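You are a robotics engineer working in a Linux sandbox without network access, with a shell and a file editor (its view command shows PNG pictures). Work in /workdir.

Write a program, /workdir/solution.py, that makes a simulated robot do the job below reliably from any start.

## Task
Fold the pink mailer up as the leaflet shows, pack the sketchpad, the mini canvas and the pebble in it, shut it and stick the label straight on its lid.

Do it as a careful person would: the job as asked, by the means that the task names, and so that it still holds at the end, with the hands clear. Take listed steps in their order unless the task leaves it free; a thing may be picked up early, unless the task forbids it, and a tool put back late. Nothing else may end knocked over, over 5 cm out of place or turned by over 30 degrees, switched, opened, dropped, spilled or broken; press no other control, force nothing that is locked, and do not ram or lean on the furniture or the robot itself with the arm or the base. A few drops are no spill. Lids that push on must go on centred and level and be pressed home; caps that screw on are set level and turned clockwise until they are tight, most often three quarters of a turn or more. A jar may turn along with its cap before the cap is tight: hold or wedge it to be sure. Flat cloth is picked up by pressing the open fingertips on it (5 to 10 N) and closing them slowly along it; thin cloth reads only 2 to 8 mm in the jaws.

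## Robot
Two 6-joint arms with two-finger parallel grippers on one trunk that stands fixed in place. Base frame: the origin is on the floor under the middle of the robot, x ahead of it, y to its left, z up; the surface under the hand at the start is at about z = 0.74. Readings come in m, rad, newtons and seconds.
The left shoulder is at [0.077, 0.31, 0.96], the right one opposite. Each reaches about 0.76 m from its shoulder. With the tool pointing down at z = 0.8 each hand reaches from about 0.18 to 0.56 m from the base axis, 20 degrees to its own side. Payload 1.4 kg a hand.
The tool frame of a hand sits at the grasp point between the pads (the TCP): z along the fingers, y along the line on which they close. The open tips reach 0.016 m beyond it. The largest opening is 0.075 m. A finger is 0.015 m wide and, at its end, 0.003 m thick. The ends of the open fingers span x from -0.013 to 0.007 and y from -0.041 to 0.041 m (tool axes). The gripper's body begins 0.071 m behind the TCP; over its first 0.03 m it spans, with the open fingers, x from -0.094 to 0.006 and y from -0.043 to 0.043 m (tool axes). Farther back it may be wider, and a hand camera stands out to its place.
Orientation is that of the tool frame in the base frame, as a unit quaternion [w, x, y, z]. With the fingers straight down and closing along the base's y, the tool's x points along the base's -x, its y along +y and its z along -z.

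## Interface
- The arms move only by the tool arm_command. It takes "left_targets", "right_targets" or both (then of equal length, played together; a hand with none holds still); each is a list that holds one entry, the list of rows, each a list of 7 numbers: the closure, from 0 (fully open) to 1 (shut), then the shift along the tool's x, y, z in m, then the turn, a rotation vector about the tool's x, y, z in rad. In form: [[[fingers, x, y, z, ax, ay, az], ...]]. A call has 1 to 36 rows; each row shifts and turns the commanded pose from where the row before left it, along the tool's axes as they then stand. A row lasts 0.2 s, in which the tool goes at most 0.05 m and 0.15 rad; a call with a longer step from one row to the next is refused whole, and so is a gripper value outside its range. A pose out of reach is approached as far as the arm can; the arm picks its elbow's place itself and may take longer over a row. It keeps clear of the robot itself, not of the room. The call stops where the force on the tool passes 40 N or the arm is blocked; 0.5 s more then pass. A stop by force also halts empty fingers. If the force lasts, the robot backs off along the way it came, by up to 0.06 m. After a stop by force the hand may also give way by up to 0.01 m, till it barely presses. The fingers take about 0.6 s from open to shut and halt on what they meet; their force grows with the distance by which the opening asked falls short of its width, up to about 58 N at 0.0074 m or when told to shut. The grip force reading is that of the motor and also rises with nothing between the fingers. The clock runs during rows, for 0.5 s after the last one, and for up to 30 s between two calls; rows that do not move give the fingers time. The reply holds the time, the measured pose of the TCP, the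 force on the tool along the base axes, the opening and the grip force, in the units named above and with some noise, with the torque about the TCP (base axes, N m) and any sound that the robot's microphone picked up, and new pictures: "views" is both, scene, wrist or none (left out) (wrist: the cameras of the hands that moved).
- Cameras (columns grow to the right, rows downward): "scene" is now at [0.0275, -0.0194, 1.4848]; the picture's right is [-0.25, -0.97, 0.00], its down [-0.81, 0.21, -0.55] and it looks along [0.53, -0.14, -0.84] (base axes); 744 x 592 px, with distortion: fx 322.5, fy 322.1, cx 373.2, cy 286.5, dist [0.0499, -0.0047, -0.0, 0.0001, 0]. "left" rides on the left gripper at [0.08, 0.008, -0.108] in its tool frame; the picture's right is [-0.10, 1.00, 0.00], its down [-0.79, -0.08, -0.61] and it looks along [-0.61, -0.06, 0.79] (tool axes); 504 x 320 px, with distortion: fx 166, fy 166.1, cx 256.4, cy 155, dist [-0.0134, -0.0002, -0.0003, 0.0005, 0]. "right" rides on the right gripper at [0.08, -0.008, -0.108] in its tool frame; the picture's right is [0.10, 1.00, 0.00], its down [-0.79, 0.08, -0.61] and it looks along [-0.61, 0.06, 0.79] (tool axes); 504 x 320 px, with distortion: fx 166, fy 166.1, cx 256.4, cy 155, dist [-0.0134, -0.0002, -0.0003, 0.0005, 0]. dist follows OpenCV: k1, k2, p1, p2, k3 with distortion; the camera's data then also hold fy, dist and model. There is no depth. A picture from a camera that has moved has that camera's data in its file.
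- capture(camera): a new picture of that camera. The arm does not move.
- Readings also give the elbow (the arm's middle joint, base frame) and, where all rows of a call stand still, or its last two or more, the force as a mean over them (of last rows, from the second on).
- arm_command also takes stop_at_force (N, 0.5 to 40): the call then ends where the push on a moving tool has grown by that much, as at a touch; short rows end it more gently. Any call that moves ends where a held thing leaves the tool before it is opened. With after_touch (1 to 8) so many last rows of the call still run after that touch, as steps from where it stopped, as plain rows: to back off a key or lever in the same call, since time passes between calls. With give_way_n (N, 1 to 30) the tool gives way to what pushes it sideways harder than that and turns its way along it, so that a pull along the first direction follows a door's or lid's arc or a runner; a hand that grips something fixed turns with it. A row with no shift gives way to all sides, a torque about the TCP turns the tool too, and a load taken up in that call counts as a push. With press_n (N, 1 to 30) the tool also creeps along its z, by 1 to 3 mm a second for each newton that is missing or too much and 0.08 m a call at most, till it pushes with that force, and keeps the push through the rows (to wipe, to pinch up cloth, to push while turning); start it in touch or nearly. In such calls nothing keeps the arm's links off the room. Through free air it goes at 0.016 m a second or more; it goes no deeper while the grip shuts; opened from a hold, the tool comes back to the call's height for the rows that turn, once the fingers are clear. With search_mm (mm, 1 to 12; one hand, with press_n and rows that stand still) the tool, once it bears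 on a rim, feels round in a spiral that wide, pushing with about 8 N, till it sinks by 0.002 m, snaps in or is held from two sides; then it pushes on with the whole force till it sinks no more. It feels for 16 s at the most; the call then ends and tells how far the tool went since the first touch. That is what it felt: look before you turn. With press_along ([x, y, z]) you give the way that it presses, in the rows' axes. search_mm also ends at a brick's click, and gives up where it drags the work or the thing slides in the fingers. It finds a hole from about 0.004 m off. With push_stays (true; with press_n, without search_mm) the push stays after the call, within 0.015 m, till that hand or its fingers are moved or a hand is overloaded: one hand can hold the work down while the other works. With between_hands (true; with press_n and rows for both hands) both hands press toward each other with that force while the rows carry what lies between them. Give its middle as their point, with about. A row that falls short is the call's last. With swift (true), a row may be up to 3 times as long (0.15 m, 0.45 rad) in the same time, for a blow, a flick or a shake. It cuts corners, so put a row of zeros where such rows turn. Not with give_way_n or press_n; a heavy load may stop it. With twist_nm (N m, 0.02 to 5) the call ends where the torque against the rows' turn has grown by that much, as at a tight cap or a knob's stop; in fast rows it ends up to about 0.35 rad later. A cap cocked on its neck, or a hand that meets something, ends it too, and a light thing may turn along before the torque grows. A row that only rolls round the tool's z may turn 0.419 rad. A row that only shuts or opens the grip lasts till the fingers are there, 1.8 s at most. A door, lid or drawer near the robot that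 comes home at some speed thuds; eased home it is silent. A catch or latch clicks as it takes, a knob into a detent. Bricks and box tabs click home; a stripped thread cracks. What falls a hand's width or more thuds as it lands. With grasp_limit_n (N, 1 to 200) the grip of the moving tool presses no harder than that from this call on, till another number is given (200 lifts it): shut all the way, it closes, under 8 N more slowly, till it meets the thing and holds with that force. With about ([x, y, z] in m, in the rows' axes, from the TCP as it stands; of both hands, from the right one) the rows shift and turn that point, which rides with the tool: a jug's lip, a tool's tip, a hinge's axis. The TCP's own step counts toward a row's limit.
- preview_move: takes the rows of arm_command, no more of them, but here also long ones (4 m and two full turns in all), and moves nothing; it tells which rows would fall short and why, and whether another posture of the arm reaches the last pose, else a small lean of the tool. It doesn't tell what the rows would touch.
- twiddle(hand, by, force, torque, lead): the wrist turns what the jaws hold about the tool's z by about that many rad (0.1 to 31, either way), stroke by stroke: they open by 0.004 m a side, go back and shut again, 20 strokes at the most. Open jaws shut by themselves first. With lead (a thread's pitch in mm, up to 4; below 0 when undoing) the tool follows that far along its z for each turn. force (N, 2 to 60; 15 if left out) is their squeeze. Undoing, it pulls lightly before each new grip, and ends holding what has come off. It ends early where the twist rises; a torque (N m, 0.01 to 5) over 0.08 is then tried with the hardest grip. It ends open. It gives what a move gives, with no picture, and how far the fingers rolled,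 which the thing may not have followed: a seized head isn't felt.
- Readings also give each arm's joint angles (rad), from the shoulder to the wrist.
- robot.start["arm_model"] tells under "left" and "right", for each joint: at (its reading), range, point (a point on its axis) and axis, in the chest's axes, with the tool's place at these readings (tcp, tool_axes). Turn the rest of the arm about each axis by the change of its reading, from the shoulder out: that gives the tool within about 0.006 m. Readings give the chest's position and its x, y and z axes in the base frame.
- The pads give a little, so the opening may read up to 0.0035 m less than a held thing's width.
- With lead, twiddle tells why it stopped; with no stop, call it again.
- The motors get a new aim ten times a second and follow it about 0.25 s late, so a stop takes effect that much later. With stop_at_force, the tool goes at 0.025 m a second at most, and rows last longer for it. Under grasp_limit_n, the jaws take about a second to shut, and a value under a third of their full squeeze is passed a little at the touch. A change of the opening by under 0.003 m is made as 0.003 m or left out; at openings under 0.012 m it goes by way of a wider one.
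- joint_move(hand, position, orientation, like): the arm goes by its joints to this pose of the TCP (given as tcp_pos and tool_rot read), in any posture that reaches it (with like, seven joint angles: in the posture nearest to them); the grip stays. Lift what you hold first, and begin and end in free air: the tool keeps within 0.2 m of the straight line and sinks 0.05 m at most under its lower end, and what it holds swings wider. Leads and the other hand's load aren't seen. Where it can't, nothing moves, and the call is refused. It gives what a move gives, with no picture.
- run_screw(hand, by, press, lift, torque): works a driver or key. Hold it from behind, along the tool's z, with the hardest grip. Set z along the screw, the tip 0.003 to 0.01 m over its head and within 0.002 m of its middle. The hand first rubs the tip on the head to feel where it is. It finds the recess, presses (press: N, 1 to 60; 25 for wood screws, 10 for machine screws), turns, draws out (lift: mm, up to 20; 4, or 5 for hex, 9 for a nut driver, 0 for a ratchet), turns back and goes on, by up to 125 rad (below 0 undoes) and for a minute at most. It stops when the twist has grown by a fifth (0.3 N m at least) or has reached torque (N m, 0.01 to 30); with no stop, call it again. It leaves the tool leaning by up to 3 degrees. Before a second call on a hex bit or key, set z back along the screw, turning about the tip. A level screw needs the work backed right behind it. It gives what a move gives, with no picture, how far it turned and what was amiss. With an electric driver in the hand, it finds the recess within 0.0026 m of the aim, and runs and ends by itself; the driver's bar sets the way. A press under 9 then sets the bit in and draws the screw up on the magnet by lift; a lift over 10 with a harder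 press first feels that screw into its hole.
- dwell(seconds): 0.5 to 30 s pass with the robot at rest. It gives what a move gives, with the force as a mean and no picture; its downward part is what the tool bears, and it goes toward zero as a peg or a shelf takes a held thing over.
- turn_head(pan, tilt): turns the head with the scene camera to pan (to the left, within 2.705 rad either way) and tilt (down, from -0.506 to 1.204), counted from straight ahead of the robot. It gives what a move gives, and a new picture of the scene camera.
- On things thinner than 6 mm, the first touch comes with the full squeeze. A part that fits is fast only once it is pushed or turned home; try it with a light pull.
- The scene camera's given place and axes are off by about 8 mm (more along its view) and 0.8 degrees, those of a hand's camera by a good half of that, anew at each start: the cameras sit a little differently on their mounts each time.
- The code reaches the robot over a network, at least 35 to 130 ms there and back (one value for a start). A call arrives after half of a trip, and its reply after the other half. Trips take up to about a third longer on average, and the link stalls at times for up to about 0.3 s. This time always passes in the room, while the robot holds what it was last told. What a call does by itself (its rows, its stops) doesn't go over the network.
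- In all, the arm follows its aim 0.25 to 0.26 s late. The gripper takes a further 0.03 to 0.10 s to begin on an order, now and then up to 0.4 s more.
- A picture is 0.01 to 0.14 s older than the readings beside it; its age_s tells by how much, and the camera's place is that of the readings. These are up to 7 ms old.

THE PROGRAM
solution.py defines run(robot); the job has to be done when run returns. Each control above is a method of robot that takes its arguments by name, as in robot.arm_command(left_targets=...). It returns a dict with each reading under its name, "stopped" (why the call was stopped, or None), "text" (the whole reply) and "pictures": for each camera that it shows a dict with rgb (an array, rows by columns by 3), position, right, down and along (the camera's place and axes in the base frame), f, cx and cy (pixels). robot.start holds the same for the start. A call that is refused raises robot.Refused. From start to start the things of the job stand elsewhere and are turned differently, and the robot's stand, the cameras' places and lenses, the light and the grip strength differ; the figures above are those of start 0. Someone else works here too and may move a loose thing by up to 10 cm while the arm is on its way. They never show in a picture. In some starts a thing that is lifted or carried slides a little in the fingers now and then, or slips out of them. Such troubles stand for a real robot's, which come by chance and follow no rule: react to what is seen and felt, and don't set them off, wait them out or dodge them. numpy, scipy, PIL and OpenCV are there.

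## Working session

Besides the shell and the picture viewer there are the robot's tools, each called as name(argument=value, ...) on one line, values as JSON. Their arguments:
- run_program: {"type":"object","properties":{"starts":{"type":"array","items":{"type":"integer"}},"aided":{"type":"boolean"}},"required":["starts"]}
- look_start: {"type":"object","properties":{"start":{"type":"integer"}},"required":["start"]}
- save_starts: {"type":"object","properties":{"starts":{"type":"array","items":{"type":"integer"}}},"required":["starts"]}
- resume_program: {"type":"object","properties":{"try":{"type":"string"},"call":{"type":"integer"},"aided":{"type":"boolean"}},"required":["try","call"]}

Start 0 reads:
t: 0.0
left_tcp_pos: [0.2678, 0.4556, 0.9616]
left_tool_rot: [-0.002, -0.002, 1.0, 0.004]
left_force: [0.2, -0.1, 0.3]
left_moment: [-0.01, -0.03, -0.02]
left_opening: 0.075
left_finger_force: 0.1
left_joint angles: [-0.548, 0.094, 0.0, 1.801, 1.246, 1.58, -0.545]
left_elbow: [0.0979, 0.3231, 1.223]
right_tcp_pos: [0.3104, -0.1235, 0.963]
right_tool_rot: [0.004, -0.002, 1.0, -0.001]
right_force: [-0.3, -0.2, 0.2]
right_moment: [0.0, -0.01, -0.02]
right_opening: 0.075
right_finger_force: 0.1
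right_joint angles: [0.543, 0.269, 0.0, 1.585, 1.283, 1.576, 0.539]
right_elbow: [0.1369, -0.2529, 1.2141]
chest position: [0.0002, 0.0001, 0.96]
chest axes: [[1.0, 0.0004, 0.0], [-0.0004, 1.0, 0.0], [0.0, 0.0, 1.0]]
head pan, tilt: [-0.258, 0.99]
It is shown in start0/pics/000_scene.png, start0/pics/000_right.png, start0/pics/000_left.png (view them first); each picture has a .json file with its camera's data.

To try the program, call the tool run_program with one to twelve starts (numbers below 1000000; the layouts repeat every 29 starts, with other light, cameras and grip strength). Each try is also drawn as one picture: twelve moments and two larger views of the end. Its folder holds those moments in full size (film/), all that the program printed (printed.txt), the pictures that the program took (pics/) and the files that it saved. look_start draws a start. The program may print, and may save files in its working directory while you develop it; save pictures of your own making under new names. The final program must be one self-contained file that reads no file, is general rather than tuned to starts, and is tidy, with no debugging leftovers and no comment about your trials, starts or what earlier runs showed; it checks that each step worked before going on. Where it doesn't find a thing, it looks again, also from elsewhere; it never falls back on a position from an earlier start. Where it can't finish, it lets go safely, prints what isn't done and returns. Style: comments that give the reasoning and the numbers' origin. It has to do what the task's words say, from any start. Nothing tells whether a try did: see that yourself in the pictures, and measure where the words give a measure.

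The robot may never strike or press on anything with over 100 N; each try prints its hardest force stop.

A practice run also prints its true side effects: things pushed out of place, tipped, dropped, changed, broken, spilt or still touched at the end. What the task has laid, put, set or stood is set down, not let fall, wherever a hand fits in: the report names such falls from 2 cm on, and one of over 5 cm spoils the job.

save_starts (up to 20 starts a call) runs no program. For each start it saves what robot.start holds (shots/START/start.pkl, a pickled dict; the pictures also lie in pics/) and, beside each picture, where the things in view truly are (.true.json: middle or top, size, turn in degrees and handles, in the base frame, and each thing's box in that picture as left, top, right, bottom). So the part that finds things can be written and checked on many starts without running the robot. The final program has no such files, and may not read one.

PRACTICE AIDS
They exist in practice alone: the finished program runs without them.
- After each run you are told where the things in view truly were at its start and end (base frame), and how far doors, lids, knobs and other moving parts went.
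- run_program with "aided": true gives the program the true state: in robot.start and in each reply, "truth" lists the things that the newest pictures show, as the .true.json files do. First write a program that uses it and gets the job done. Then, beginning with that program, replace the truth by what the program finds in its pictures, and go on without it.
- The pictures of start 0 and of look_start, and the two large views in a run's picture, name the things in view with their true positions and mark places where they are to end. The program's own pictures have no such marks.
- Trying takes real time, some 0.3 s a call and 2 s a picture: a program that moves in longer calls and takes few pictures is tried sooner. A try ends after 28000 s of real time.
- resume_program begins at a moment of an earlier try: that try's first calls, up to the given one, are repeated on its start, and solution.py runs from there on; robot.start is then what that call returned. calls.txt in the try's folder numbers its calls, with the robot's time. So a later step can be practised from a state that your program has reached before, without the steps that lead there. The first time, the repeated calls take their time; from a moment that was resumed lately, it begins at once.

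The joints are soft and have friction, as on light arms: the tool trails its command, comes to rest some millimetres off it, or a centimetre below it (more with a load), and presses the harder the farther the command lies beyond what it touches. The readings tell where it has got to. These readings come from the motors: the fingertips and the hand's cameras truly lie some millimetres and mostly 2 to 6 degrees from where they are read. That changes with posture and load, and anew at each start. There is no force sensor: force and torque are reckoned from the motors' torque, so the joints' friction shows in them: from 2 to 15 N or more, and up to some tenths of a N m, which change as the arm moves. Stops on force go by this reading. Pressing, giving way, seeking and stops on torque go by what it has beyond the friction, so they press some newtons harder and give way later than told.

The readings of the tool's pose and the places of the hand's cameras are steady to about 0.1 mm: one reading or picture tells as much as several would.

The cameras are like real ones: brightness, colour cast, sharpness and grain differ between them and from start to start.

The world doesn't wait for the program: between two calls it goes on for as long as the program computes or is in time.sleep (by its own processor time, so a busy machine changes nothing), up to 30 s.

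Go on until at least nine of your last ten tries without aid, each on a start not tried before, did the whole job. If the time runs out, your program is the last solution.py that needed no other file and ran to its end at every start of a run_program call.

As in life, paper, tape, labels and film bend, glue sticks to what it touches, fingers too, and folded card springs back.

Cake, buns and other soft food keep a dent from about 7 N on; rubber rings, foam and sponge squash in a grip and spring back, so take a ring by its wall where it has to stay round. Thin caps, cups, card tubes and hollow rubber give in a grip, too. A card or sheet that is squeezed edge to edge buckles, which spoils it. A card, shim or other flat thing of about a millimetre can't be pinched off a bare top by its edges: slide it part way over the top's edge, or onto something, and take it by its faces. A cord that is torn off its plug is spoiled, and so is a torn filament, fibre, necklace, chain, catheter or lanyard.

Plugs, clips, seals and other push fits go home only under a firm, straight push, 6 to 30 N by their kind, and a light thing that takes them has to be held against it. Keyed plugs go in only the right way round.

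```bash
cd /workdir; ls -laR . | head -50; for f in start0/pics/*.json; do echo $f; cat $f; echo; done; nproc; free -g; python3 -V
```

```text
.:
total 16
drwxr-xr-x  4 agent agent 4096 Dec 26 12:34 .
drwxr-xr-x 22 root  root  4096 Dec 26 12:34 ..
drwxr-xr-x  2 agent agent 4096 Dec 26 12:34 pics
drwxr-xr-x  3 agent agent 4096 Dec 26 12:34 start0

./pics:
total 8
drwxr-xr-x 2 agent agent 4096 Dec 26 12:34 .
drwxr-xr-x 4 agent agent 4096 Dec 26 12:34 ..

./start0:
total 12
drwxr-xr-x 3 agent agent 4096 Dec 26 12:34 .
drwxr-xr-x 4 agent agent 4096 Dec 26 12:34 ..
drwxr-xr-x 2 agent agent 4096 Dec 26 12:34 pics

./start0/pics:
total 1076
drwxr-xr-x 2 agent agent   4096 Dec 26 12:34 .
drwxr-xr-x 3 agent agent   4096 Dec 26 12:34 ..
-rw-r--r-- 1 agent agent    279 Jan  1  1970 000_left.json
-rw-r--r-- 1 agent agent 240919 Jan  1  1970 000_left.png
-rw-r--r-- 1 agent agent    279 Jan  1  1970 000_right.json
-rw-r--r-- 1 agent agent 206642 Jan  1  1970 000_right.png
-rw-r--r-- 1 agent agent    275 Jan  1  1970 000_scene.json
-rw-r--r-- 1 agent agent 628509 Jan  1  1970 000_scene.png
start0/pics/000_left.json
{"position": [0.1887, 0.4612, 1.0696], "right": [0.0923, 0.9957, 0.0084], "down": [0.7906, -0.0784, 0.6073], "along": [0.6053, -0.0494, -0.7944], "f": 166.0, "cx": 256.4, "cy": 155.0, "fy": 166.1, "dist": [-0.0134, -0.0002, -0.0003, 0.0005, 0], "model": "radial", "age_s": 0.047}
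start0/pics/000_right.json
{"position": [0.2305, -0.1317, 1.0704], "right": [-0.1029, 0.9947, -0.0023], "down": [0.7834, 0.0824, 0.616], "along": [0.6129, 0.0616, -0.7878], "f": 166.0, "cx": 256.4, "cy": 155.0, "fy": 166.1, "dist": [-0.0134, -0.0002, -0.0003, 0.0005, 0], "model": "radial", "age_s": 0.032}
start0/pics/000_scene.json
{"position": [0.0275, -0.0194, 1.4848], "right": [-0.2544, -0.9671, 0.0], "down": [-0.8085, 0.2127, -0.5487], "along": [0.5307, -0.1396, -0.836], "f": 322.5, "cx": 373.2, "cy": 286.5, "fy": 322.1, "dist": [0.0499, -0.0047, -0.0, 0.0001, 0], "model": "radial", "age_s": 0.023}
2
               total        used        free      shared  buff/cache   available
Mem:               3           0           3           0           0           3
Swap:              0           0           0
Python 3.13.15
```

View /workdir/start0/pics/000_scene.png

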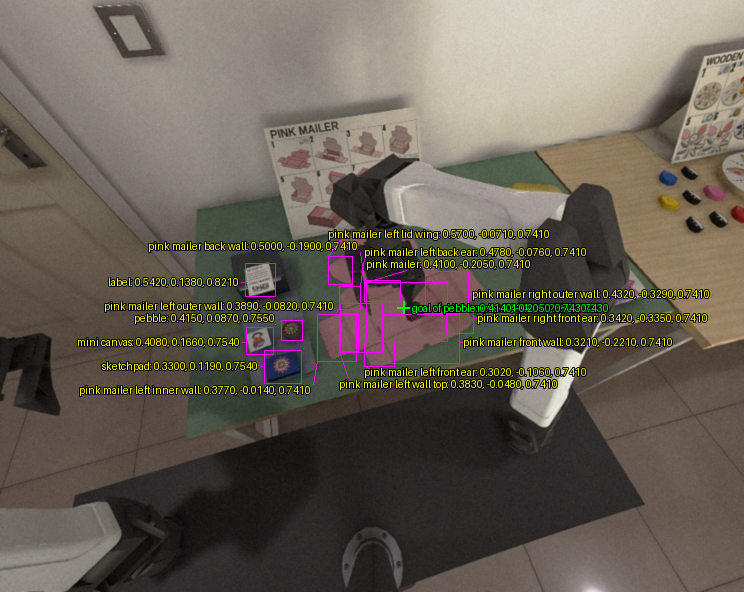

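View /workdir/start0/pics/000_right.png

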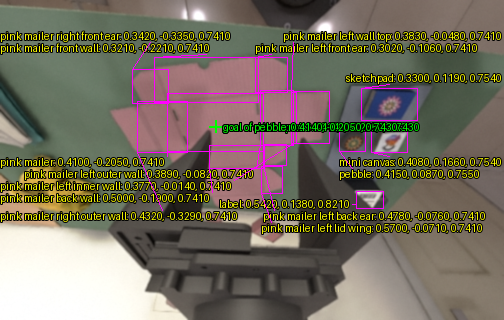

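View /workdir/start0/pics/000_left.png

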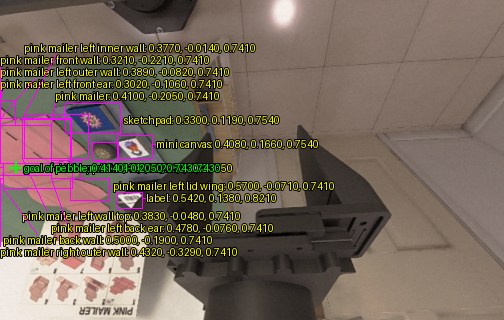

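save_starts(starts=[0,1,2,3,4,5,6,7,8,9,10,11,12,13,14,15,16,17,18,19])

```text
shots/0: start.pkl, pics/000_scene.true.json, pics/000_right.true.json, pics/000_left.true.json
shots/1: start.pkl, pics/000_scene.true.json, pics/000_right.true.json, pics/000_left.true.json
shots/2: start.pkl, pics/000_scene.true.json, pics/000_right.true.json, pics/000_left.true.json
shots/3: start.pkl, pics/000_scene.true.json, pics/000_right.true.json, pics/000_left.true.json
shots/4: start.pkl, pics/000_scene.true.json, pics/000_right.true.json, pics/000_left.true.json
shots/5: start.pkl, pics/000_scene.true.json, pics/000_right.true.json, pics/000_left.true.json
shots/6: start.pkl, pics/000_scene.true.json, pics/000_right.true.json, pics/000_left.true.json
shots/7: start.pkl, pics/000_scene.true.json, pics/000_right.true.json, pics/000_left.true.json
shots/8: start.pkl, pics/000_scene.true.json, pics/000_right.true.json, pics/000_left.true.json
shots/9: start.pkl, pics/000_scene.true.json, pics/000_right.true.json, pics/000_left.true.json
shots/10: start.pkl, pics/000_scene.true.json, pics/000_right.true.json, pics/000_left.true.json
shots/11: start.pkl, pics/000_scene.true.json, pics/000_right.true.json, pics/000_left.true.json
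shots/12: start.pkl, pics/000_scene.true.json, pics/000_right.true.json, pics/000_left.true.json
shots/13: start.pkl, pics/000_scene.true.json, pics/000_right.true.json, pics/000_left.true.json
shots/14: start.pkl, pics/000_scene.true.json, pics/000_right.true.json, pics/000_left.true.json
shots/15: start.pkl, pics/000_scene.true.json, pics/000_right.true.json, pics/000_left.true.json
shots/16: start.pkl, pics/000_scene.true.json, pics/000_right.true.json, pics/000_left.true.json
shots/17: start.pkl, pics/000_scene.true.json, pics/000_right.true.json, pics/000_left.true.json
shots/18: start.pkl, pics/000_scene.true.json, pics/000_right.true.json, pics/000_left.true.json
shots/19: start.pkl, pics/000_scene.true.json, pics/000_right.true.json, pics/000_left.true.json
```

```bash
cd /workdir; ls shots/0 shots/0/pics; cat shots/0/pics/000_scene.true.json; echo; python3 -c "
import pickle
d=pickle.load(open('shots/0/start.pkl','rb'))
for k,v in d.items():
    if k=='pictures':
        for c,p in v.items(): print(c,{a:(b if a!='rgb' else b.shape) for a,b in p.items()})
    else: print(k,':',v)
"; pip list 2>/dev/null
```

```text
shots/0:
pics
start.pkl

shots/0/pics:
000_left.json
000_left.png
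000_left.true.json
000_right.json
000_right.png
000_right.true.json
000_scene.json
000_scene.png
000_scene.true.json
{"time_s": 0.0, "things": [{"name": "pink mailer", "centre": [0.41, -0.205, 0.741], "size": [0.186, 0.118, 0.003], "yaw": -80.0, "tilt": 0, "foot_top_z": [0.74, 0.743], "box": [366, 282, 447, 341]}, {"name": "sketchpad", "centre": [0.33, 0.119, 0.754], "size": [0.052, 0.073, 0.016], "yaw": 3.0, "tilt": 0, "foot_top_z": [0.746, 0.762], "box": [264, 350, 301, 383]}, {"name": "pink mailer inside", "top": [0.414, -0.205, 0.743], "size": [0.142, 0.091], "yaw": -80.0}, {"name": "mini canvas", "centre": [0.408, 0.166, 0.754], "size": [0.05, 0.05, 0.016], "yaw": -81.0, "tilt": 0, "foot_top_z": [0.746, 0.762], "box": [246, 327, 273, 354]}, {"name": "pebble", "centre": [0.415, 0.087, 0.755], "size": [0.052, 0.052, 0.018], "yaw": 95.0, "tilt": 0, "foot_top_z": [0.746, 0.764], "box": [281, 320, 302, 340]}, {"name": "label", "centre": [0.542, 0.138, 0.821], "size": [0.06, 0.085, 0.0], "yaw": -85.0, "tilt": 0, "foot_top_z": [0.82, 0.822], "box": [245, 263, 275, 296]}, {"name": "pink mailer left front ear", "centre": [0.302, -0.106, 0.741], "handles": [[0.303, -0.085, 0.741]], "moves": "turns", "axis": [0.99, 0.17, 0.0], "pivot": [0.305, -0.132, 0.741], "now": -0.0, "shut_open": [90.0, 0.0], "box": [364, 341, 394, 366]}, {"name": "pink mailer left outer wall", "centre": [0.389, -0.082, 0.741], "moves": "turns", "axis": [0.99, 0.17, 0.0], "pivot": [0.394, -0.114, 0.741], "now": -0.0, "shut_open": [90.0, 0.0], "box": [340, 303, 382, 352]}, {"name": "pink mailer front wall", "centre": [0.321, -0.221, 0.741], "moves": "turns", "axis": [-0.17, 0.99, 0.0], "pivot": [0.352, -0.216, 0.741], "now": 0.0, "shut_open": [90.0, 0.0], "box": [383, 314, 459, 363]}, {"name": "pink mailer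 left wall top", "centre": [0.383, -0.048, 0.741], "moves": "turns", "axis": [0.99, 0.17, 0.0], "pivot": [0.383, -0.051, 0.741], "now": 0.0, "shut_open": [90.0, 0.0], "box": [339, 313, 358, 351]}, {"name": "pink mailer left inner wall", "centre": [0.377, -0.014, 0.741], "handles": [[0.373, 0.009, 0.741]], "moves": "turns", "axis": [0.99, 0.17, 0.0], "pivot": [0.382, -0.045, 0.741], "now": 0.0, "shut_open": [90.0, 0.0], "box": [317, 314, 356, 361]}, {"name": "pink mailer left back ear", "centre": [0.478, -0.076, 0.741], "handles": [[0.471, -0.056, 0.741]], "moves": "turns", "axis": [0.99, 0.17, 0.0], "pivot": [0.485, -0.101, 0.741], "now": 0.0, "shut_open": [90.0, 0.0], "box": [339, 286, 360, 309]}, {"name": "pink mailer back wall", "centre": [0.5, -0.19, 0.741], "moves": "turns", "axis": [0.17, -0.99, 0.0], "pivot": [0.468, -0.195, 0.741], "now": -0.0, "shut_open": [90.0, 0.0], "box": [364, 280, 400, 301]}, {"name": "pink mailer right front ear", "centre": [0.342, -0.335, 0.741], "handles": [[0.35, -0.355, 0.741]], "moves": "turns", "axis": [-0.99, -0.17, 0.0], "pivot": [0.336, -0.31, 0.741], "now": -0.0, "shut_open": [90.0, 0.0], "box": [446, 307, 473, 333]}, {"name": "pink mailer right outer wall", "centre": [0.432, -0.329, 0.741], "moves": "turns", "axis": [-0.99, -0.17, 0.0], "pivot": [0.426, -0.297, 0.741], "now": -0.0, "shut_open": [90.0, 0.0], "box": [425, 271, 468, 313]}, {"name": "pink mailer left lid wing", "centre": [0.57, -0.071, 0.741], "handles": [[0.578, -0.046, 0.741]], "moves": "turns", "axis": [0.99, 0.17, 0.0], "pivot": [0.571, -0.094, 0.741], "now": 0.0, "shut_open": [90.0, 0.0], "box": [328, 256, 352, 284]}]}
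stopped : None
text : t: 0.0
left_tcp_pos: [0.2678, 0.4556, 0.9616]
left_tool_rot: [-0.002, -0.002, 1.0, 0.004]
left_force: [0.2, -0.1, 0.3]
left_moment: [-0.01, -0.03, -0.02]
left_opening: 0.075
left_finger_force: 0.1
left_joint angles: [-0.548, 0.094, 0.0, 1.801, 1.246, 1.58, -0.545]
left_elbow: [0.0979, 0.3231, 1.223]
right_tcp_pos: [0.3104, -0.1235, 0.963]
right_tool_rot: [0.004, -0.002, 1.0, -0.001]
right_force: [-0.3, -0.2, 0.2]
right_moment: [0.0, -0.01, -0.02]
right_opening: 0.075
right_finger_force: 0.1
right_joint angles: [0.543, 0.269, 0.0, 1.585, 1.283, 1.576, 0.539]
right_elbow: [0.1369, -0.2529, 1.2141]
chest position: [0.0002, 0.0001, 0.96]
chest axes: [[1.0, 0.0004, 0.0], [-0.0004, 1.0, 0.0], [0.0, 0.0, 1.0]]
head pan, tilt: [-0.258, 0.99]
t : 0.0
left_tcp_pos : [0.2678, 0.4556, 0.9616]
left_tool_rot : [-0.002, -0.002, 1.0, 0.004]
left_force : [0.2, -0.1, 0.3]
left_moment : [-0.01, -0.03, -0.02]
left_opening : 0.075
left_finger_force : 0.1
left_joint angles : [-0.548, 0.094, 0.0, 1.801, 1.246, 1.58, -0.545]
left_elbow : [0.0979, 0.3231, 1.223]
right_tcp_pos : [0.3104, -0.1235, 0.963]
right_tool_rot : [0.004, -0.002, 1.0, -0.001]
right_force : [-0.3, -0.2, 0.2]
right_moment : [0.0, -0.01, -0.02]
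right_opening : 0.075
right_finger_force : 0.1
right_joint angles : [0.543, 0.269, 0.0, 1.585, 1.283, 1.576, 0.539]
right_elbow : [0.1369, -0.2529, 1.2141]
chest position : [0.0002, 0.0001, 0.96]
chest axes : [[1.0, 0.0004, 0.0], [-0.0004, 1.0, 0.0], [0.0, 0.0, 1.0]]
head pan, tilt : [-0.258, 0.99]
scene {'position': array([ 0.0275, -0.0194,  1.4848]), 'right': array([-0.2544, -0.9671,  0.    ]), 'down': array([-0.8085,  0.2127, -0.5487]), 'along': array([ 0.5307, -0.1396, -0.836 ]), 'f': 322.5, 'cx': 373.2, 'cy': 286.5, 'fy': 322.1, 'dist': array([ 0.0499, -0.0047, -0.    ,  0.0001,  0.    ]), 'model': 'radial', 'age_s': 0.023, 'rgb': (592, 744, 3)}
right {'position': array([ 0.2305, -0.1317,  1.0704]), 'right': array([-0.1029,  0.9947, -0.0023]), 'down': array([0.7834, 0.0824, 0.616 ]), 'along': array([ 0.6129,  0.0616, -0.7878]), 'f': 166.0, 'cx': 256.4, 'cy': 155.0, 'fy': 166.1, 'dist': array([-0.0134, -0.0002, -0.0003,  0.0005,  0.    ]), 'model': 'radial', 'age_s': 0.032, 'rgb': (320, 504, 3)}
left {'position': array([0.1887, 0.4612, 1.0696]), 'right': array([0.0923, 0.9957, 0.0084]), 'down': array([ 0.7906, -0.0784,  0.6073]), 'along': array([ 0.6053, -0.0494, -0.7944]), 'f': 166.0, 'cx': 256.4, 'cy': 155.0, 'fy': 166.1, 'dist': array([-0.0134, -0.0002, -0.0003,  0.0005,  0.    ]), 'model': 'radial', 'age_s': 0.047, 'rgb': (320, 504, 3)}
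arm_model : {'left': {'at': [-0.54751, 0.09338, 0.0, 1.80118, 1.24599, 1.58022, -0.54437], 'range': [[-2.58309, 3.01942], [-1.53589, 2.05949], [0.0, 0.0], [0.03491, 3.05433], [-1.53589, 1.53589], [0.03491, 3.10669], [-2.05949, 2.05949]], 'point': [[0.06, 0.3, -0.0409], [0.0771, 0.3104, 0.0], [0.0771, 0.3104, 0.0], [0.0981, 0.3232, 0.2628], [0.3127, 0.454, 0.2418], [0.3465, 0.4747, 0.1678], [0.3126, 0.4544, 0.1325]], 'axis': [[0.0, 0.0, -1.0], [-0.5205, 0.8539, 0.0], [0.0, 0.0, 0.0], [-0.5205, 0.8539, 0.0], [-0.5205, 0.8539, 0.0], [0.8539, 0.5205, 0.001], [0.0041, -0.0086, 1.0]], 'slides': [False, False, False, False, False, False, False], 'tcp': [0.2681, 0.4554, 0.0016], 'tool_axes': [[-1.0, -0.0031, 0.0041], [-0.0031, 1.0, 0.0086], [-0.0041, 0.0086, -1.0]]}, 'right': {'at': [0.54262, 0.2693, 0.0, 1.58458, 1.28334, 1.57603, 0.53913], 'range': [[-2.58309, 3.01942], [-1.53589, 2.05949], [0.0, 0.0], [0.03491, 3.05433], [-1.53589, 1.53589], [0.03491, 3.10669], [-2.05949, 2.05949]], 'point': [[0.06, -0.3, -0.0409], [0.0771, -0.2897, 0.0], [0.0771, -0.2897, 0.0], [0.1373, -0.2534, 0.2545], [0.3531, -0.1233, 0.2437], [0.3872, -0.1027, 0.1698], [0.3536, -0.1232, 0.1344]], 'axis': [[0.0, 0.0, 1.0], [-0.5164, 0.8564, 0.0], [0.0, 0.0, 0.0], [-0.5164, 0.8564, 0.0], [-0.5164, 0.8564, 0.0], [-0.8563, -0.5164, -0.0044], [0.0065, -0.0022, -1.0]], 'slides': [False, False, False, False, False, False, False], 'tcp': [0.3104, -0.1236, 0.0031], 'tool_axes': [[-1.0, -0.0035, -0.0065], [-0.0034, 1.0, -0.0022], [0.0065, -0.0022, -1.0]]}}
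```

View /workdir/shots/0/pics/000_scene.png

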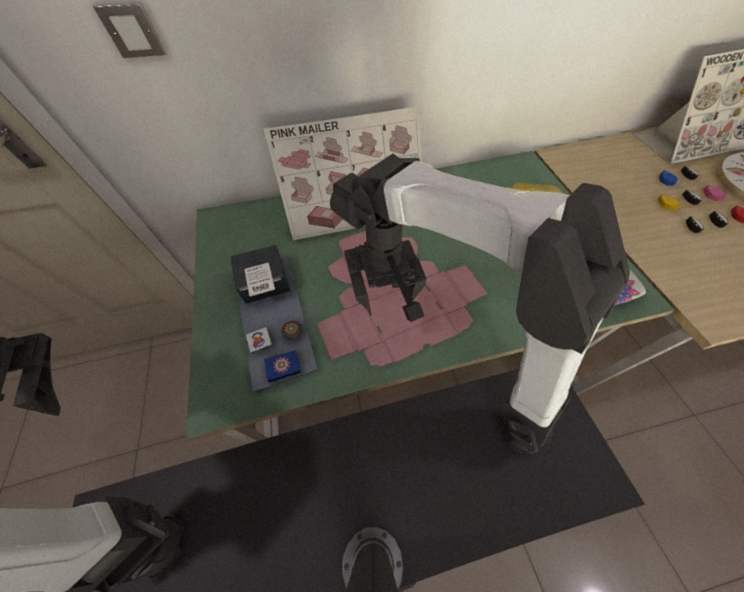

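```bash
cd /workdir; cat > montage.py <<'E'
import sys, cv2, numpy as np
def montage(files, out, cols=3, scale=1.0, crop=None, labels=None):
    ims=[]
    for i,f in enumerate(files):
        im=cv2.imread(f) if isinstance(f,str) else f
        if crop: im=im[crop[1]:crop[3],crop[0]:crop[2]]
        if scale!=1: im=cv2.resize(im,None,fx=scale,fy=scale,interpolation=cv2.INTER_CUBIC if scale>1 else cv2.INTER_AREA)
        im=im.copy()
        lab=labels[i] if labels else (f[-28:] if isinstance(f,str) else str(i))
        cv2.putText(im,lab,(3,14),0,0.45,(0,255,255),1)
        ims.append(im)
    h=max(i.shape[0] for i in ims); w=max(i.shape[1] for i in ims)
    rows=(len(ims)+cols-1)//cols
    M=np.zeros((rows*h,cols*w,3),np.uint8)
    for k,im in enumerate(ims):
        M[k//cols*h:k//cols*h+im.shape[0],k%cols*w:k%cols*w+im.shape[1]]=im
    cv2.imwrite(out,M)
E
python3 -c "
from montage import *
montage([f'shots/{i}/pics/000_scene.png' for i in range(1,10)],'m1.png',3,1,(90,40,690,440))
montage([f'shots/{i}/pics/000_scene.png' for i in range(10,19)],'m2.png',3,1,(90,40,690,440))
import json,pickle
for i in range(20):
    t={}
    for c in ['scene','left','right']:
        for x in json.load(open(f'shots/{i}/pics/000_{c}.true.json'))['things']: t[x['name']]=x
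    d=pickle.load(open(f'shots/{i}/start.pkl','rb'))
    print(i,d['head pan, tilt'],d['left_tcp_pos'],d['right_tcp_pos'], d['chest position'])
    for n,x in t.items():
        if 'size' in x: print('    ',n,x.get('centre',x.get('top')),x['size'],x['yaw'])
"
```

```text
0 [-0.258, 0.99] [0.2678, 0.4556, 0.9616] [0.3104, -0.1235, 0.963] [0.0002, 0.0001, 0.96]
     pink mailer [0.41, -0.205, 0.741] [0.186, 0.118, 0.003] -80.0
     sketchpad [0.33, 0.119, 0.754] [0.052, 0.073, 0.016] 3.0
     pink mailer inside [0.414, -0.205, 0.743] [0.142, 0.091] -80.0
     mini canvas [0.408, 0.166, 0.754] [0.05, 0.05, 0.016] -81.0
     pebble [0.415, 0.087, 0.755] [0.052, 0.052, 0.018] 95.0
     label [0.542, 0.138, 0.821] [0.06, 0.085, 0.0] -85.0
1 [-0.106, 1.122] [0.2672, 0.4551, 1.0078] [0.3066, -0.1311, 0.9644] [0.0, 0.0002, 0.9599]
     pink mailer [0.449, -0.227, 0.741] [0.186, 0.118, 0.003] -37.0
     sketchpad [0.311, 0.128, 0.754] [0.052, 0.073, 0.016] 9.0
     pink mailer inside [0.451, -0.224, 0.743] [0.142, 0.091] -37.0
     mini canvas [0.384, 0.182, 0.754] [0.05, 0.05, 0.016] -75.0
     pebble [0.399, 0.104, 0.755] [0.052, 0.052, 0.018] 101.0
     label [0.52, 0.167, 0.821] [0.06, 0.085, 0.0] -79.0
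2 [-0.176, 1.077] [0.2945, 0.4192, 0.9632] [0.2772, -0.1855, 1.0075] [-0.0001, 0.0001, 0.96]
     pink mailer [0.407, -0.359, 0.741] [0.186, 0.118, 0.003] -116.0
     sketchpad [0.293, 0.146, 0.754] [0.052, 0.073, 0.016] -19.0
     pink mailer inside [0.41, -0.361, 0.743] [0.142, 0.091] -116.0
     mini canvas [0.383, 0.161, 0.754] [0.05, 0.05, 0.016] -103.0
     pebble [0.36, 0.085, 0.755] [0.052, 0.052, 0.018] 73.0
     label [0.497, 0.085, 0.821] [0.06, 0.085, 0.0] -107.0
     small grey board [0.429, 0.106, 0.743] [0.15, 0.35, 0.006] -107.0
3 [0.058, 1.021] [0.2699, 0.4568, 0.9853] [0.3394, -0.2012, 0.9639] [0.0, -0.0001, 0.96]
     pink mailer [0.343, -0.19, 0.741] [0.186, 0.118, 0.003] -92.0
     sketchpad [0.576, 0.102, 0.754] [0.052, 0.073, 0.016] 171.0
     pink mailer inside [0.347, -0.19, 0.743] [0.142, 0.091] -92.0
     mini canvas [0.49, 0.072, 0.754] [0.05, 0.05, 0.016] 87.0
     pebble [0.5, 0.152, 0.755] [0.052, 0.052, 0.018] -97.0
     label [0.365, 0.128, 0.821] [0.06, 0.085, 0.0] 83.0
4 [-0.086, 1.014] [0.2662, 0.4621, 0.963] [0.2514, -0.1034, 1.0242] [0.0001, 0.0, 0.96]
     pink mailer [0.463, -0.244, 0.741] [0.186, 0.118, 0.003] -112.0
     sketchpad [0.675, 0.225, 0.754] [0.052, 0.073, 0.016] -151.0
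     pink mailer inside [0.466, -0.245, 0.743] [0.142, 0.091] -112.0
     mini canvas [0.626, 0.148, 0.754] [0.05, 0.05, 0.016] 125.0
     pebble [0.584, 0.216, 0.755] [0.052, 0.052, 0.018] -59.0
     label [0.494, 0.114, 0.821] [0.06, 0.085, 0.0] 121.0
     label feeder [0.459, 0.093, 0.783] [0.12, 0.118, 0.075] 121.0
5 [0.093, 1.014] [0.3421, 0.1987, 0.9637] [0.2682, -0.0436, 0.9643] [-0.0, 0.0001, 0.9598]
     pink mailer [0.395, -0.132, 0.741] [0.186, 0.118, 0.003] -70.0
     sketchpad [0.414, 0.235, 0.754] [0.052, 0.073, 0.016] -14.0
     pink mailer inside [0.399, -0.13, 0.743] [0.142, 0.091] -70.0
     mini canvas [0.503, 0.257, 0.754] [0.05, 0.05, 0.016] -98.0
     pebble [0.486, 0.179, 0.755] [0.052, 0.052, 0.018] 78.0
     label [0.622, 0.191, 0.821] [0.06, 0.085, 0.0] -102.0
     small grey board [0.553, 0.205, 0.743] [0.15, 0.35, 0.006] -102.0
6 [-0.04, 0.869] [0.2543, 0.4736, 1.0231] [0.3139, -0.1087, 0.9637] [-0.0002, 0.0, 0.9599]
     pink mailer [0.437, -0.241, 0.741] [0.186, 0.118, 0.003] -72.0
     sketchpad [0.674, 0.28, 0.754] [0.052, 0.073, 0.016] -147.0
     pink mailer inside [0.441, -0.24, 0.743] [0.142, 0.091] -72.0
     mini canvas [0.629, 0.2, 0.754] [0.05, 0.05, 0.016] 129.0
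     pebble [0.583, 0.266, 0.755] [0.052, 0.052, 0.018] -55.0
     label [0.499, 0.158, 0.821] [0.06, 0.085, 0.0] 125.0
     label feeder [0.466, 0.135, 0.783] [0.12, 0.118, 0.075] 125.0
7 [0.222, 1.014] [0.217, 0.5105, 0.9631] [0.2732, -0.0165, 0.9638] [-0.0002, 0.0001, 0.96]
     pink mailer [0.429, -0.146, 0.741] [0.186, 0.118, 0.003] -77.0
     sketchpad [0.447, 0.382, 0.754] [0.052, 0.073, 0.016] -40.0
     pink mailer inside [0.433, -0.145, 0.743] [0.142, 0.091] -77.0
     mini canvas [0.537, 0.363, 0.754] [0.05, 0.05, 0.016] -124.0
     pebble [0.487, 0.3, 0.755] [0.052, 0.052, 0.018] 52.0
     label [0.614, 0.251, 0.821] [0.06, 0.085, 0.0] -128.0
8 [-0.012, 1.025] [0.3499, 0.2448, 0.9634] [0.2705, -0.0421, 0.9913] [-0.0001, -0.0, 0.9599]
     pink mailer [0.437, -0.142, 0.741] [0.186, 0.118, 0.003] -110.0
     sketchpad [0.415, 0.313, 0.754] [0.052, 0.073, 0.016] -21.0
     pink mailer inside [0.441, -0.144, 0.743] [0.142, 0.091] -110.0
     mini canvas [0.505, 0.324, 0.754] [0.05, 0.05, 0.016] -105.0
     pebble [0.479, 0.248, 0.755] [0.052, 0.052, 0.018] 71.0
     label [0.616, 0.243, 0.821] [0.06, 0.085, 0.0] -109.0
     small grey board [0.549, 0.266, 0.743] [0.15, 0.35, 0.006] -109.0
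     label feeder [0.654, 0.23, 0.783] [0.12, 0.118, 0.075] -109.0
9 [-0.089, 0.984] [0.3076, 0.1337, 0.9984] [0.3022, -0.1412, 0.9613] [-0.0, 0.0001, 0.9602]
     pink mailer [0.468, -0.22, 0.741] [0.186, 0.118, 0.003] -129.0
     sketchpad [0.395, 0.165, 0.754] [0.052, 0.073, 0.016] -13.0
     pink mailer inside [0.471, -0.222, 0.743] [0.142, 0.091] -129.0
     mini canvas [0.484, 0.188, 0.754] [0.05, 0.05, 0.016] -97.0
     pebble [0.468, 0.11, 0.755] [0.052, 0.052, 0.018] 79.0
     label [0.604, 0.124, 0.821] [0.06, 0.085, 0.0] -101.0
     small grey board [0.535, 0.137, 0.743] [0.15, 0.35, 0.006] -101.0
10 [-0.026, 0.958] [0.2493, 0.4799, 0.962] [0.2648, -0.0613, 0.9645] [0.0002, -0.0001, 0.9604]
     pink mailer [0.373, -0.215, 0.741] [0.186, 0.118, 0.003] -151.0
     sketchpad [0.59, 0.32, 0.754] [0.052, 0.073, 0.016] -100.0
     pink mailer inside [0.375, -0.218, 0.743] [0.142, 0.091] -151.0
     mini canvas [0.619, 0.233, 0.754] [0.05, 0.05, 0.016] 176.0
     pebble [0.539, 0.244, 0.755] [0.052, 0.052, 0.018] -8.0
     label [0.562, 0.109, 0.821] [0.06, 0.085, 0.0] 172.0
11 [-0.112, 0.88] [0.2641, 0.459, 0.9915] [0.3519, -0.1771, 0.964] [-0.0, 0.0001, 0.9599]
     pink mailer [0.417, -0.184, 0.741] [0.186, 0.118, 0.003] -61.0
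     sketchpad [0.384, 0.134, 0.754] [0.052, 0.073, 0.016] -7.0
     pink mailer inside [0.421, -0.182, 0.743] [0.142, 0.091] -61.0
     mini canvas [0.469, 0.167, 0.754] [0.05, 0.05, 0.016] -91.0
     pebble [0.463, 0.087, 0.755] [0.052, 0.052, 0.018] 85.0
     label [0.596, 0.116, 0.821] [0.06, 0.085, 0.0] -95.0
12 [0.026, 1.079] [0.3099, 0.122, 0.9999] [0.3087, -0.1244, 0.9631] [0.0, -0.0001, 0.96]
     pink mailer [0.338, -0.216, 0.741] [0.186, 0.118, 0.003] -108.0
     sketchpad [0.298, 0.159, 0.754] [0.052, 0.073, 0.016] 5.0
     pink mailer inside [0.342, -0.218, 0.743] [0.142, 0.091] -108.0
     mini canvas [0.375, 0.208, 0.754] [0.05, 0.05, 0.016] -79.0
     pebble [0.384, 0.129, 0.755] [0.052, 0.052, 0.018] 97.0
     label [0.509, 0.184, 0.821] [0.06, 0.085, 0.0] -83.0
     small grey board [0.439, 0.176, 0.743] [0.15, 0.35, 0.006] -83.0
13 [-0.106, 0.906] [0.289, 0.4211, 0.9866] [0.341, -0.2753, 1.0021] [-0.0001, 0.0001, 0.9601]
     pink mailer [0.394, -0.259, 0.741] [0.186, 0.118, 0.003] -72.0
     sketchpad [0.404, 0.048, 0.754] [0.052, 0.073, 0.016] -7.0
     pink mailer inside [0.398, -0.258, 0.743] [0.142, 0.091] -72.0
     mini canvas [0.489, 0.082, 0.754] [0.05, 0.05, 0.016] -91.0
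     pebble [0.482, 0.002, 0.755] [0.052, 0.052, 0.018] 85.0
     label [0.616, 0.031, 0.821] [0.06, 0.085, 0.0] -95.0
14 [0.035, 1.011] [0.2636, 0.4618, 0.9632] [0.3128, -0.1122, 0.9636] [-0.0, -0.0001, 0.9598]
     pink mailer [0.455, -0.225, 0.741] [0.186, 0.118, 0.003] -140.0
     sketchpad [0.396, 0.176, 0.754] [0.052, 0.073, 0.016] -9.0
     pink mailer inside [0.458, -0.228, 0.743] [0.142, 0.091] -140.0
     mini canvas [0.483, 0.206, 0.754] [0.05, 0.05, 0.016] -93.0
     pebble [0.473, 0.127, 0.755] [0.052, 0.052, 0.018] 83.0
     label [0.607, 0.151, 0.821] [0.06, 0.085, 0.0] -97.0
15 [-0.3, 0.977] [0.3033, 0.3859, 0.9639] [0.2728, -0.2845, 0.9631] [0.0, 0.0001, 0.96]
     pink mailer [0.407, -0.386, 0.741] [0.186, 0.118, 0.003] -49.0
     sketchpad [0.383, -0.055, 0.754] [0.052, 0.073, 0.016] 70.0
     pink mailer inside [0.41, -0.383, 0.743] [0.142, 0.091] -49.0
     mini canvas [0.37, 0.035, 0.754] [0.05, 0.05, 0.016] -14.0
     pebble [0.446, 0.011, 0.755] [0.052, 0.052, 0.018] 162.0
     label [0.449, 0.147, 0.821] [0.06, 0.085, 0.0] -18.0
     label feeder [0.461, 0.186, 0.783] [0.12, 0.118, 0.075] -18.0
16 [-0.223, 1.18] [0.2662, 0.4572, 0.9622] [0.2999, -0.1449, 0.9866] [-0.0, -0.0001, 0.96]
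     pink mailer [0.359, -0.223, 0.741] [0.186, 0.118, 0.003] -56.0
     sketchpad [0.542, 0.177, 0.754] [0.052, 0.073, 0.016] -163.0
     pink mailer inside [0.362, -0.221, 0.743] [0.142, 0.091] -56.0
     mini canvas [0.477, 0.113, 0.754] [0.05, 0.05, 0.016] 113.0
     pebble [0.451, 0.189, 0.755] [0.052, 0.052, 0.018] -71.0
     label [0.34, 0.109, 0.821] [0.06, 0.085, 0.0] 109.0
     label feeder [0.302, 0.096, 0.783] [0.12, 0.118, 0.075] 109.0
17 [-0.208, 1.058] [0.2896, 0.4216, 0.9906] [0.3064, -0.2477, 0.9628] [-0.0001, 0.0001, 0.9601]
     pink mailer [0.339, -0.27, 0.741] [0.186, 0.118, 0.003] -105.0
     sketchpad [0.344, 0.05, 0.754] [0.052, 0.073, 0.016] 9.0
     pink mailer inside [0.343, -0.271, 0.743] [0.142, 0.091] -105.0
     mini canvas [0.417, 0.105, 0.754] [0.05, 0.05, 0.016] -75.0
     pebble [0.432, 0.027, 0.755] [0.052, 0.052, 0.018] 101.0
     label [0.553, 0.091, 0.821] [0.06, 0.085, 0.0] -79.0
18 [0.038, 1.082] [0.2505, 0.5926, 0.9651] [0.271, -0.0232, 0.9636] [-0.0, -0.0, 0.9599]
     pink mailer [0.364, -0.116, 0.741] [0.186, 0.118, 0.003] -74.0
     sketchpad [0.563, 0.363, 0.754] [0.052, 0.073, 0.016] -151.0
     pink mailer inside [0.368, -0.115, 0.743] [0.142, 0.091] -74.0
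     mini canvas [0.514, 0.286, 0.754] [0.05, 0.05, 0.016] 125.0
     pebble [0.472, 0.354, 0.755] [0.052, 0.052, 0.018] -59.0
     label [0.381, 0.252, 0.821] [0.06, 0.085, 0.0] 121.0
     label feeder [0.347, 0.231, 0.783] [0.12, 0.118, 0.075] 121.0
19 [-0.269, 1.112] [0.2997, 0.4027, 0.9594] [0.3003, -0.2564, 0.9892] [-0.0001, 0.0001, 0.9599]
     pink mailer [0.381, -0.336, 0.741] [0.186, 0.118, 0.003] -59.0
     sketchpad [0.338, 0.027, 0.754] [0.052, 0.073, 0.016] 12.0
     pink mailer inside [0.384, -0.334, 0.743] [0.142, 0.091] -59.0
     mini canvas [0.408, 0.086, 0.754] [0.05, 0.05, 0.016] -72.0
     pebble [0.427, 0.008, 0.755] [0.052, 0.052, 0.018] 104.0
     label [0.545, 0.078, 0.821] [0.06, 0.085, 0.0] -76.0
```

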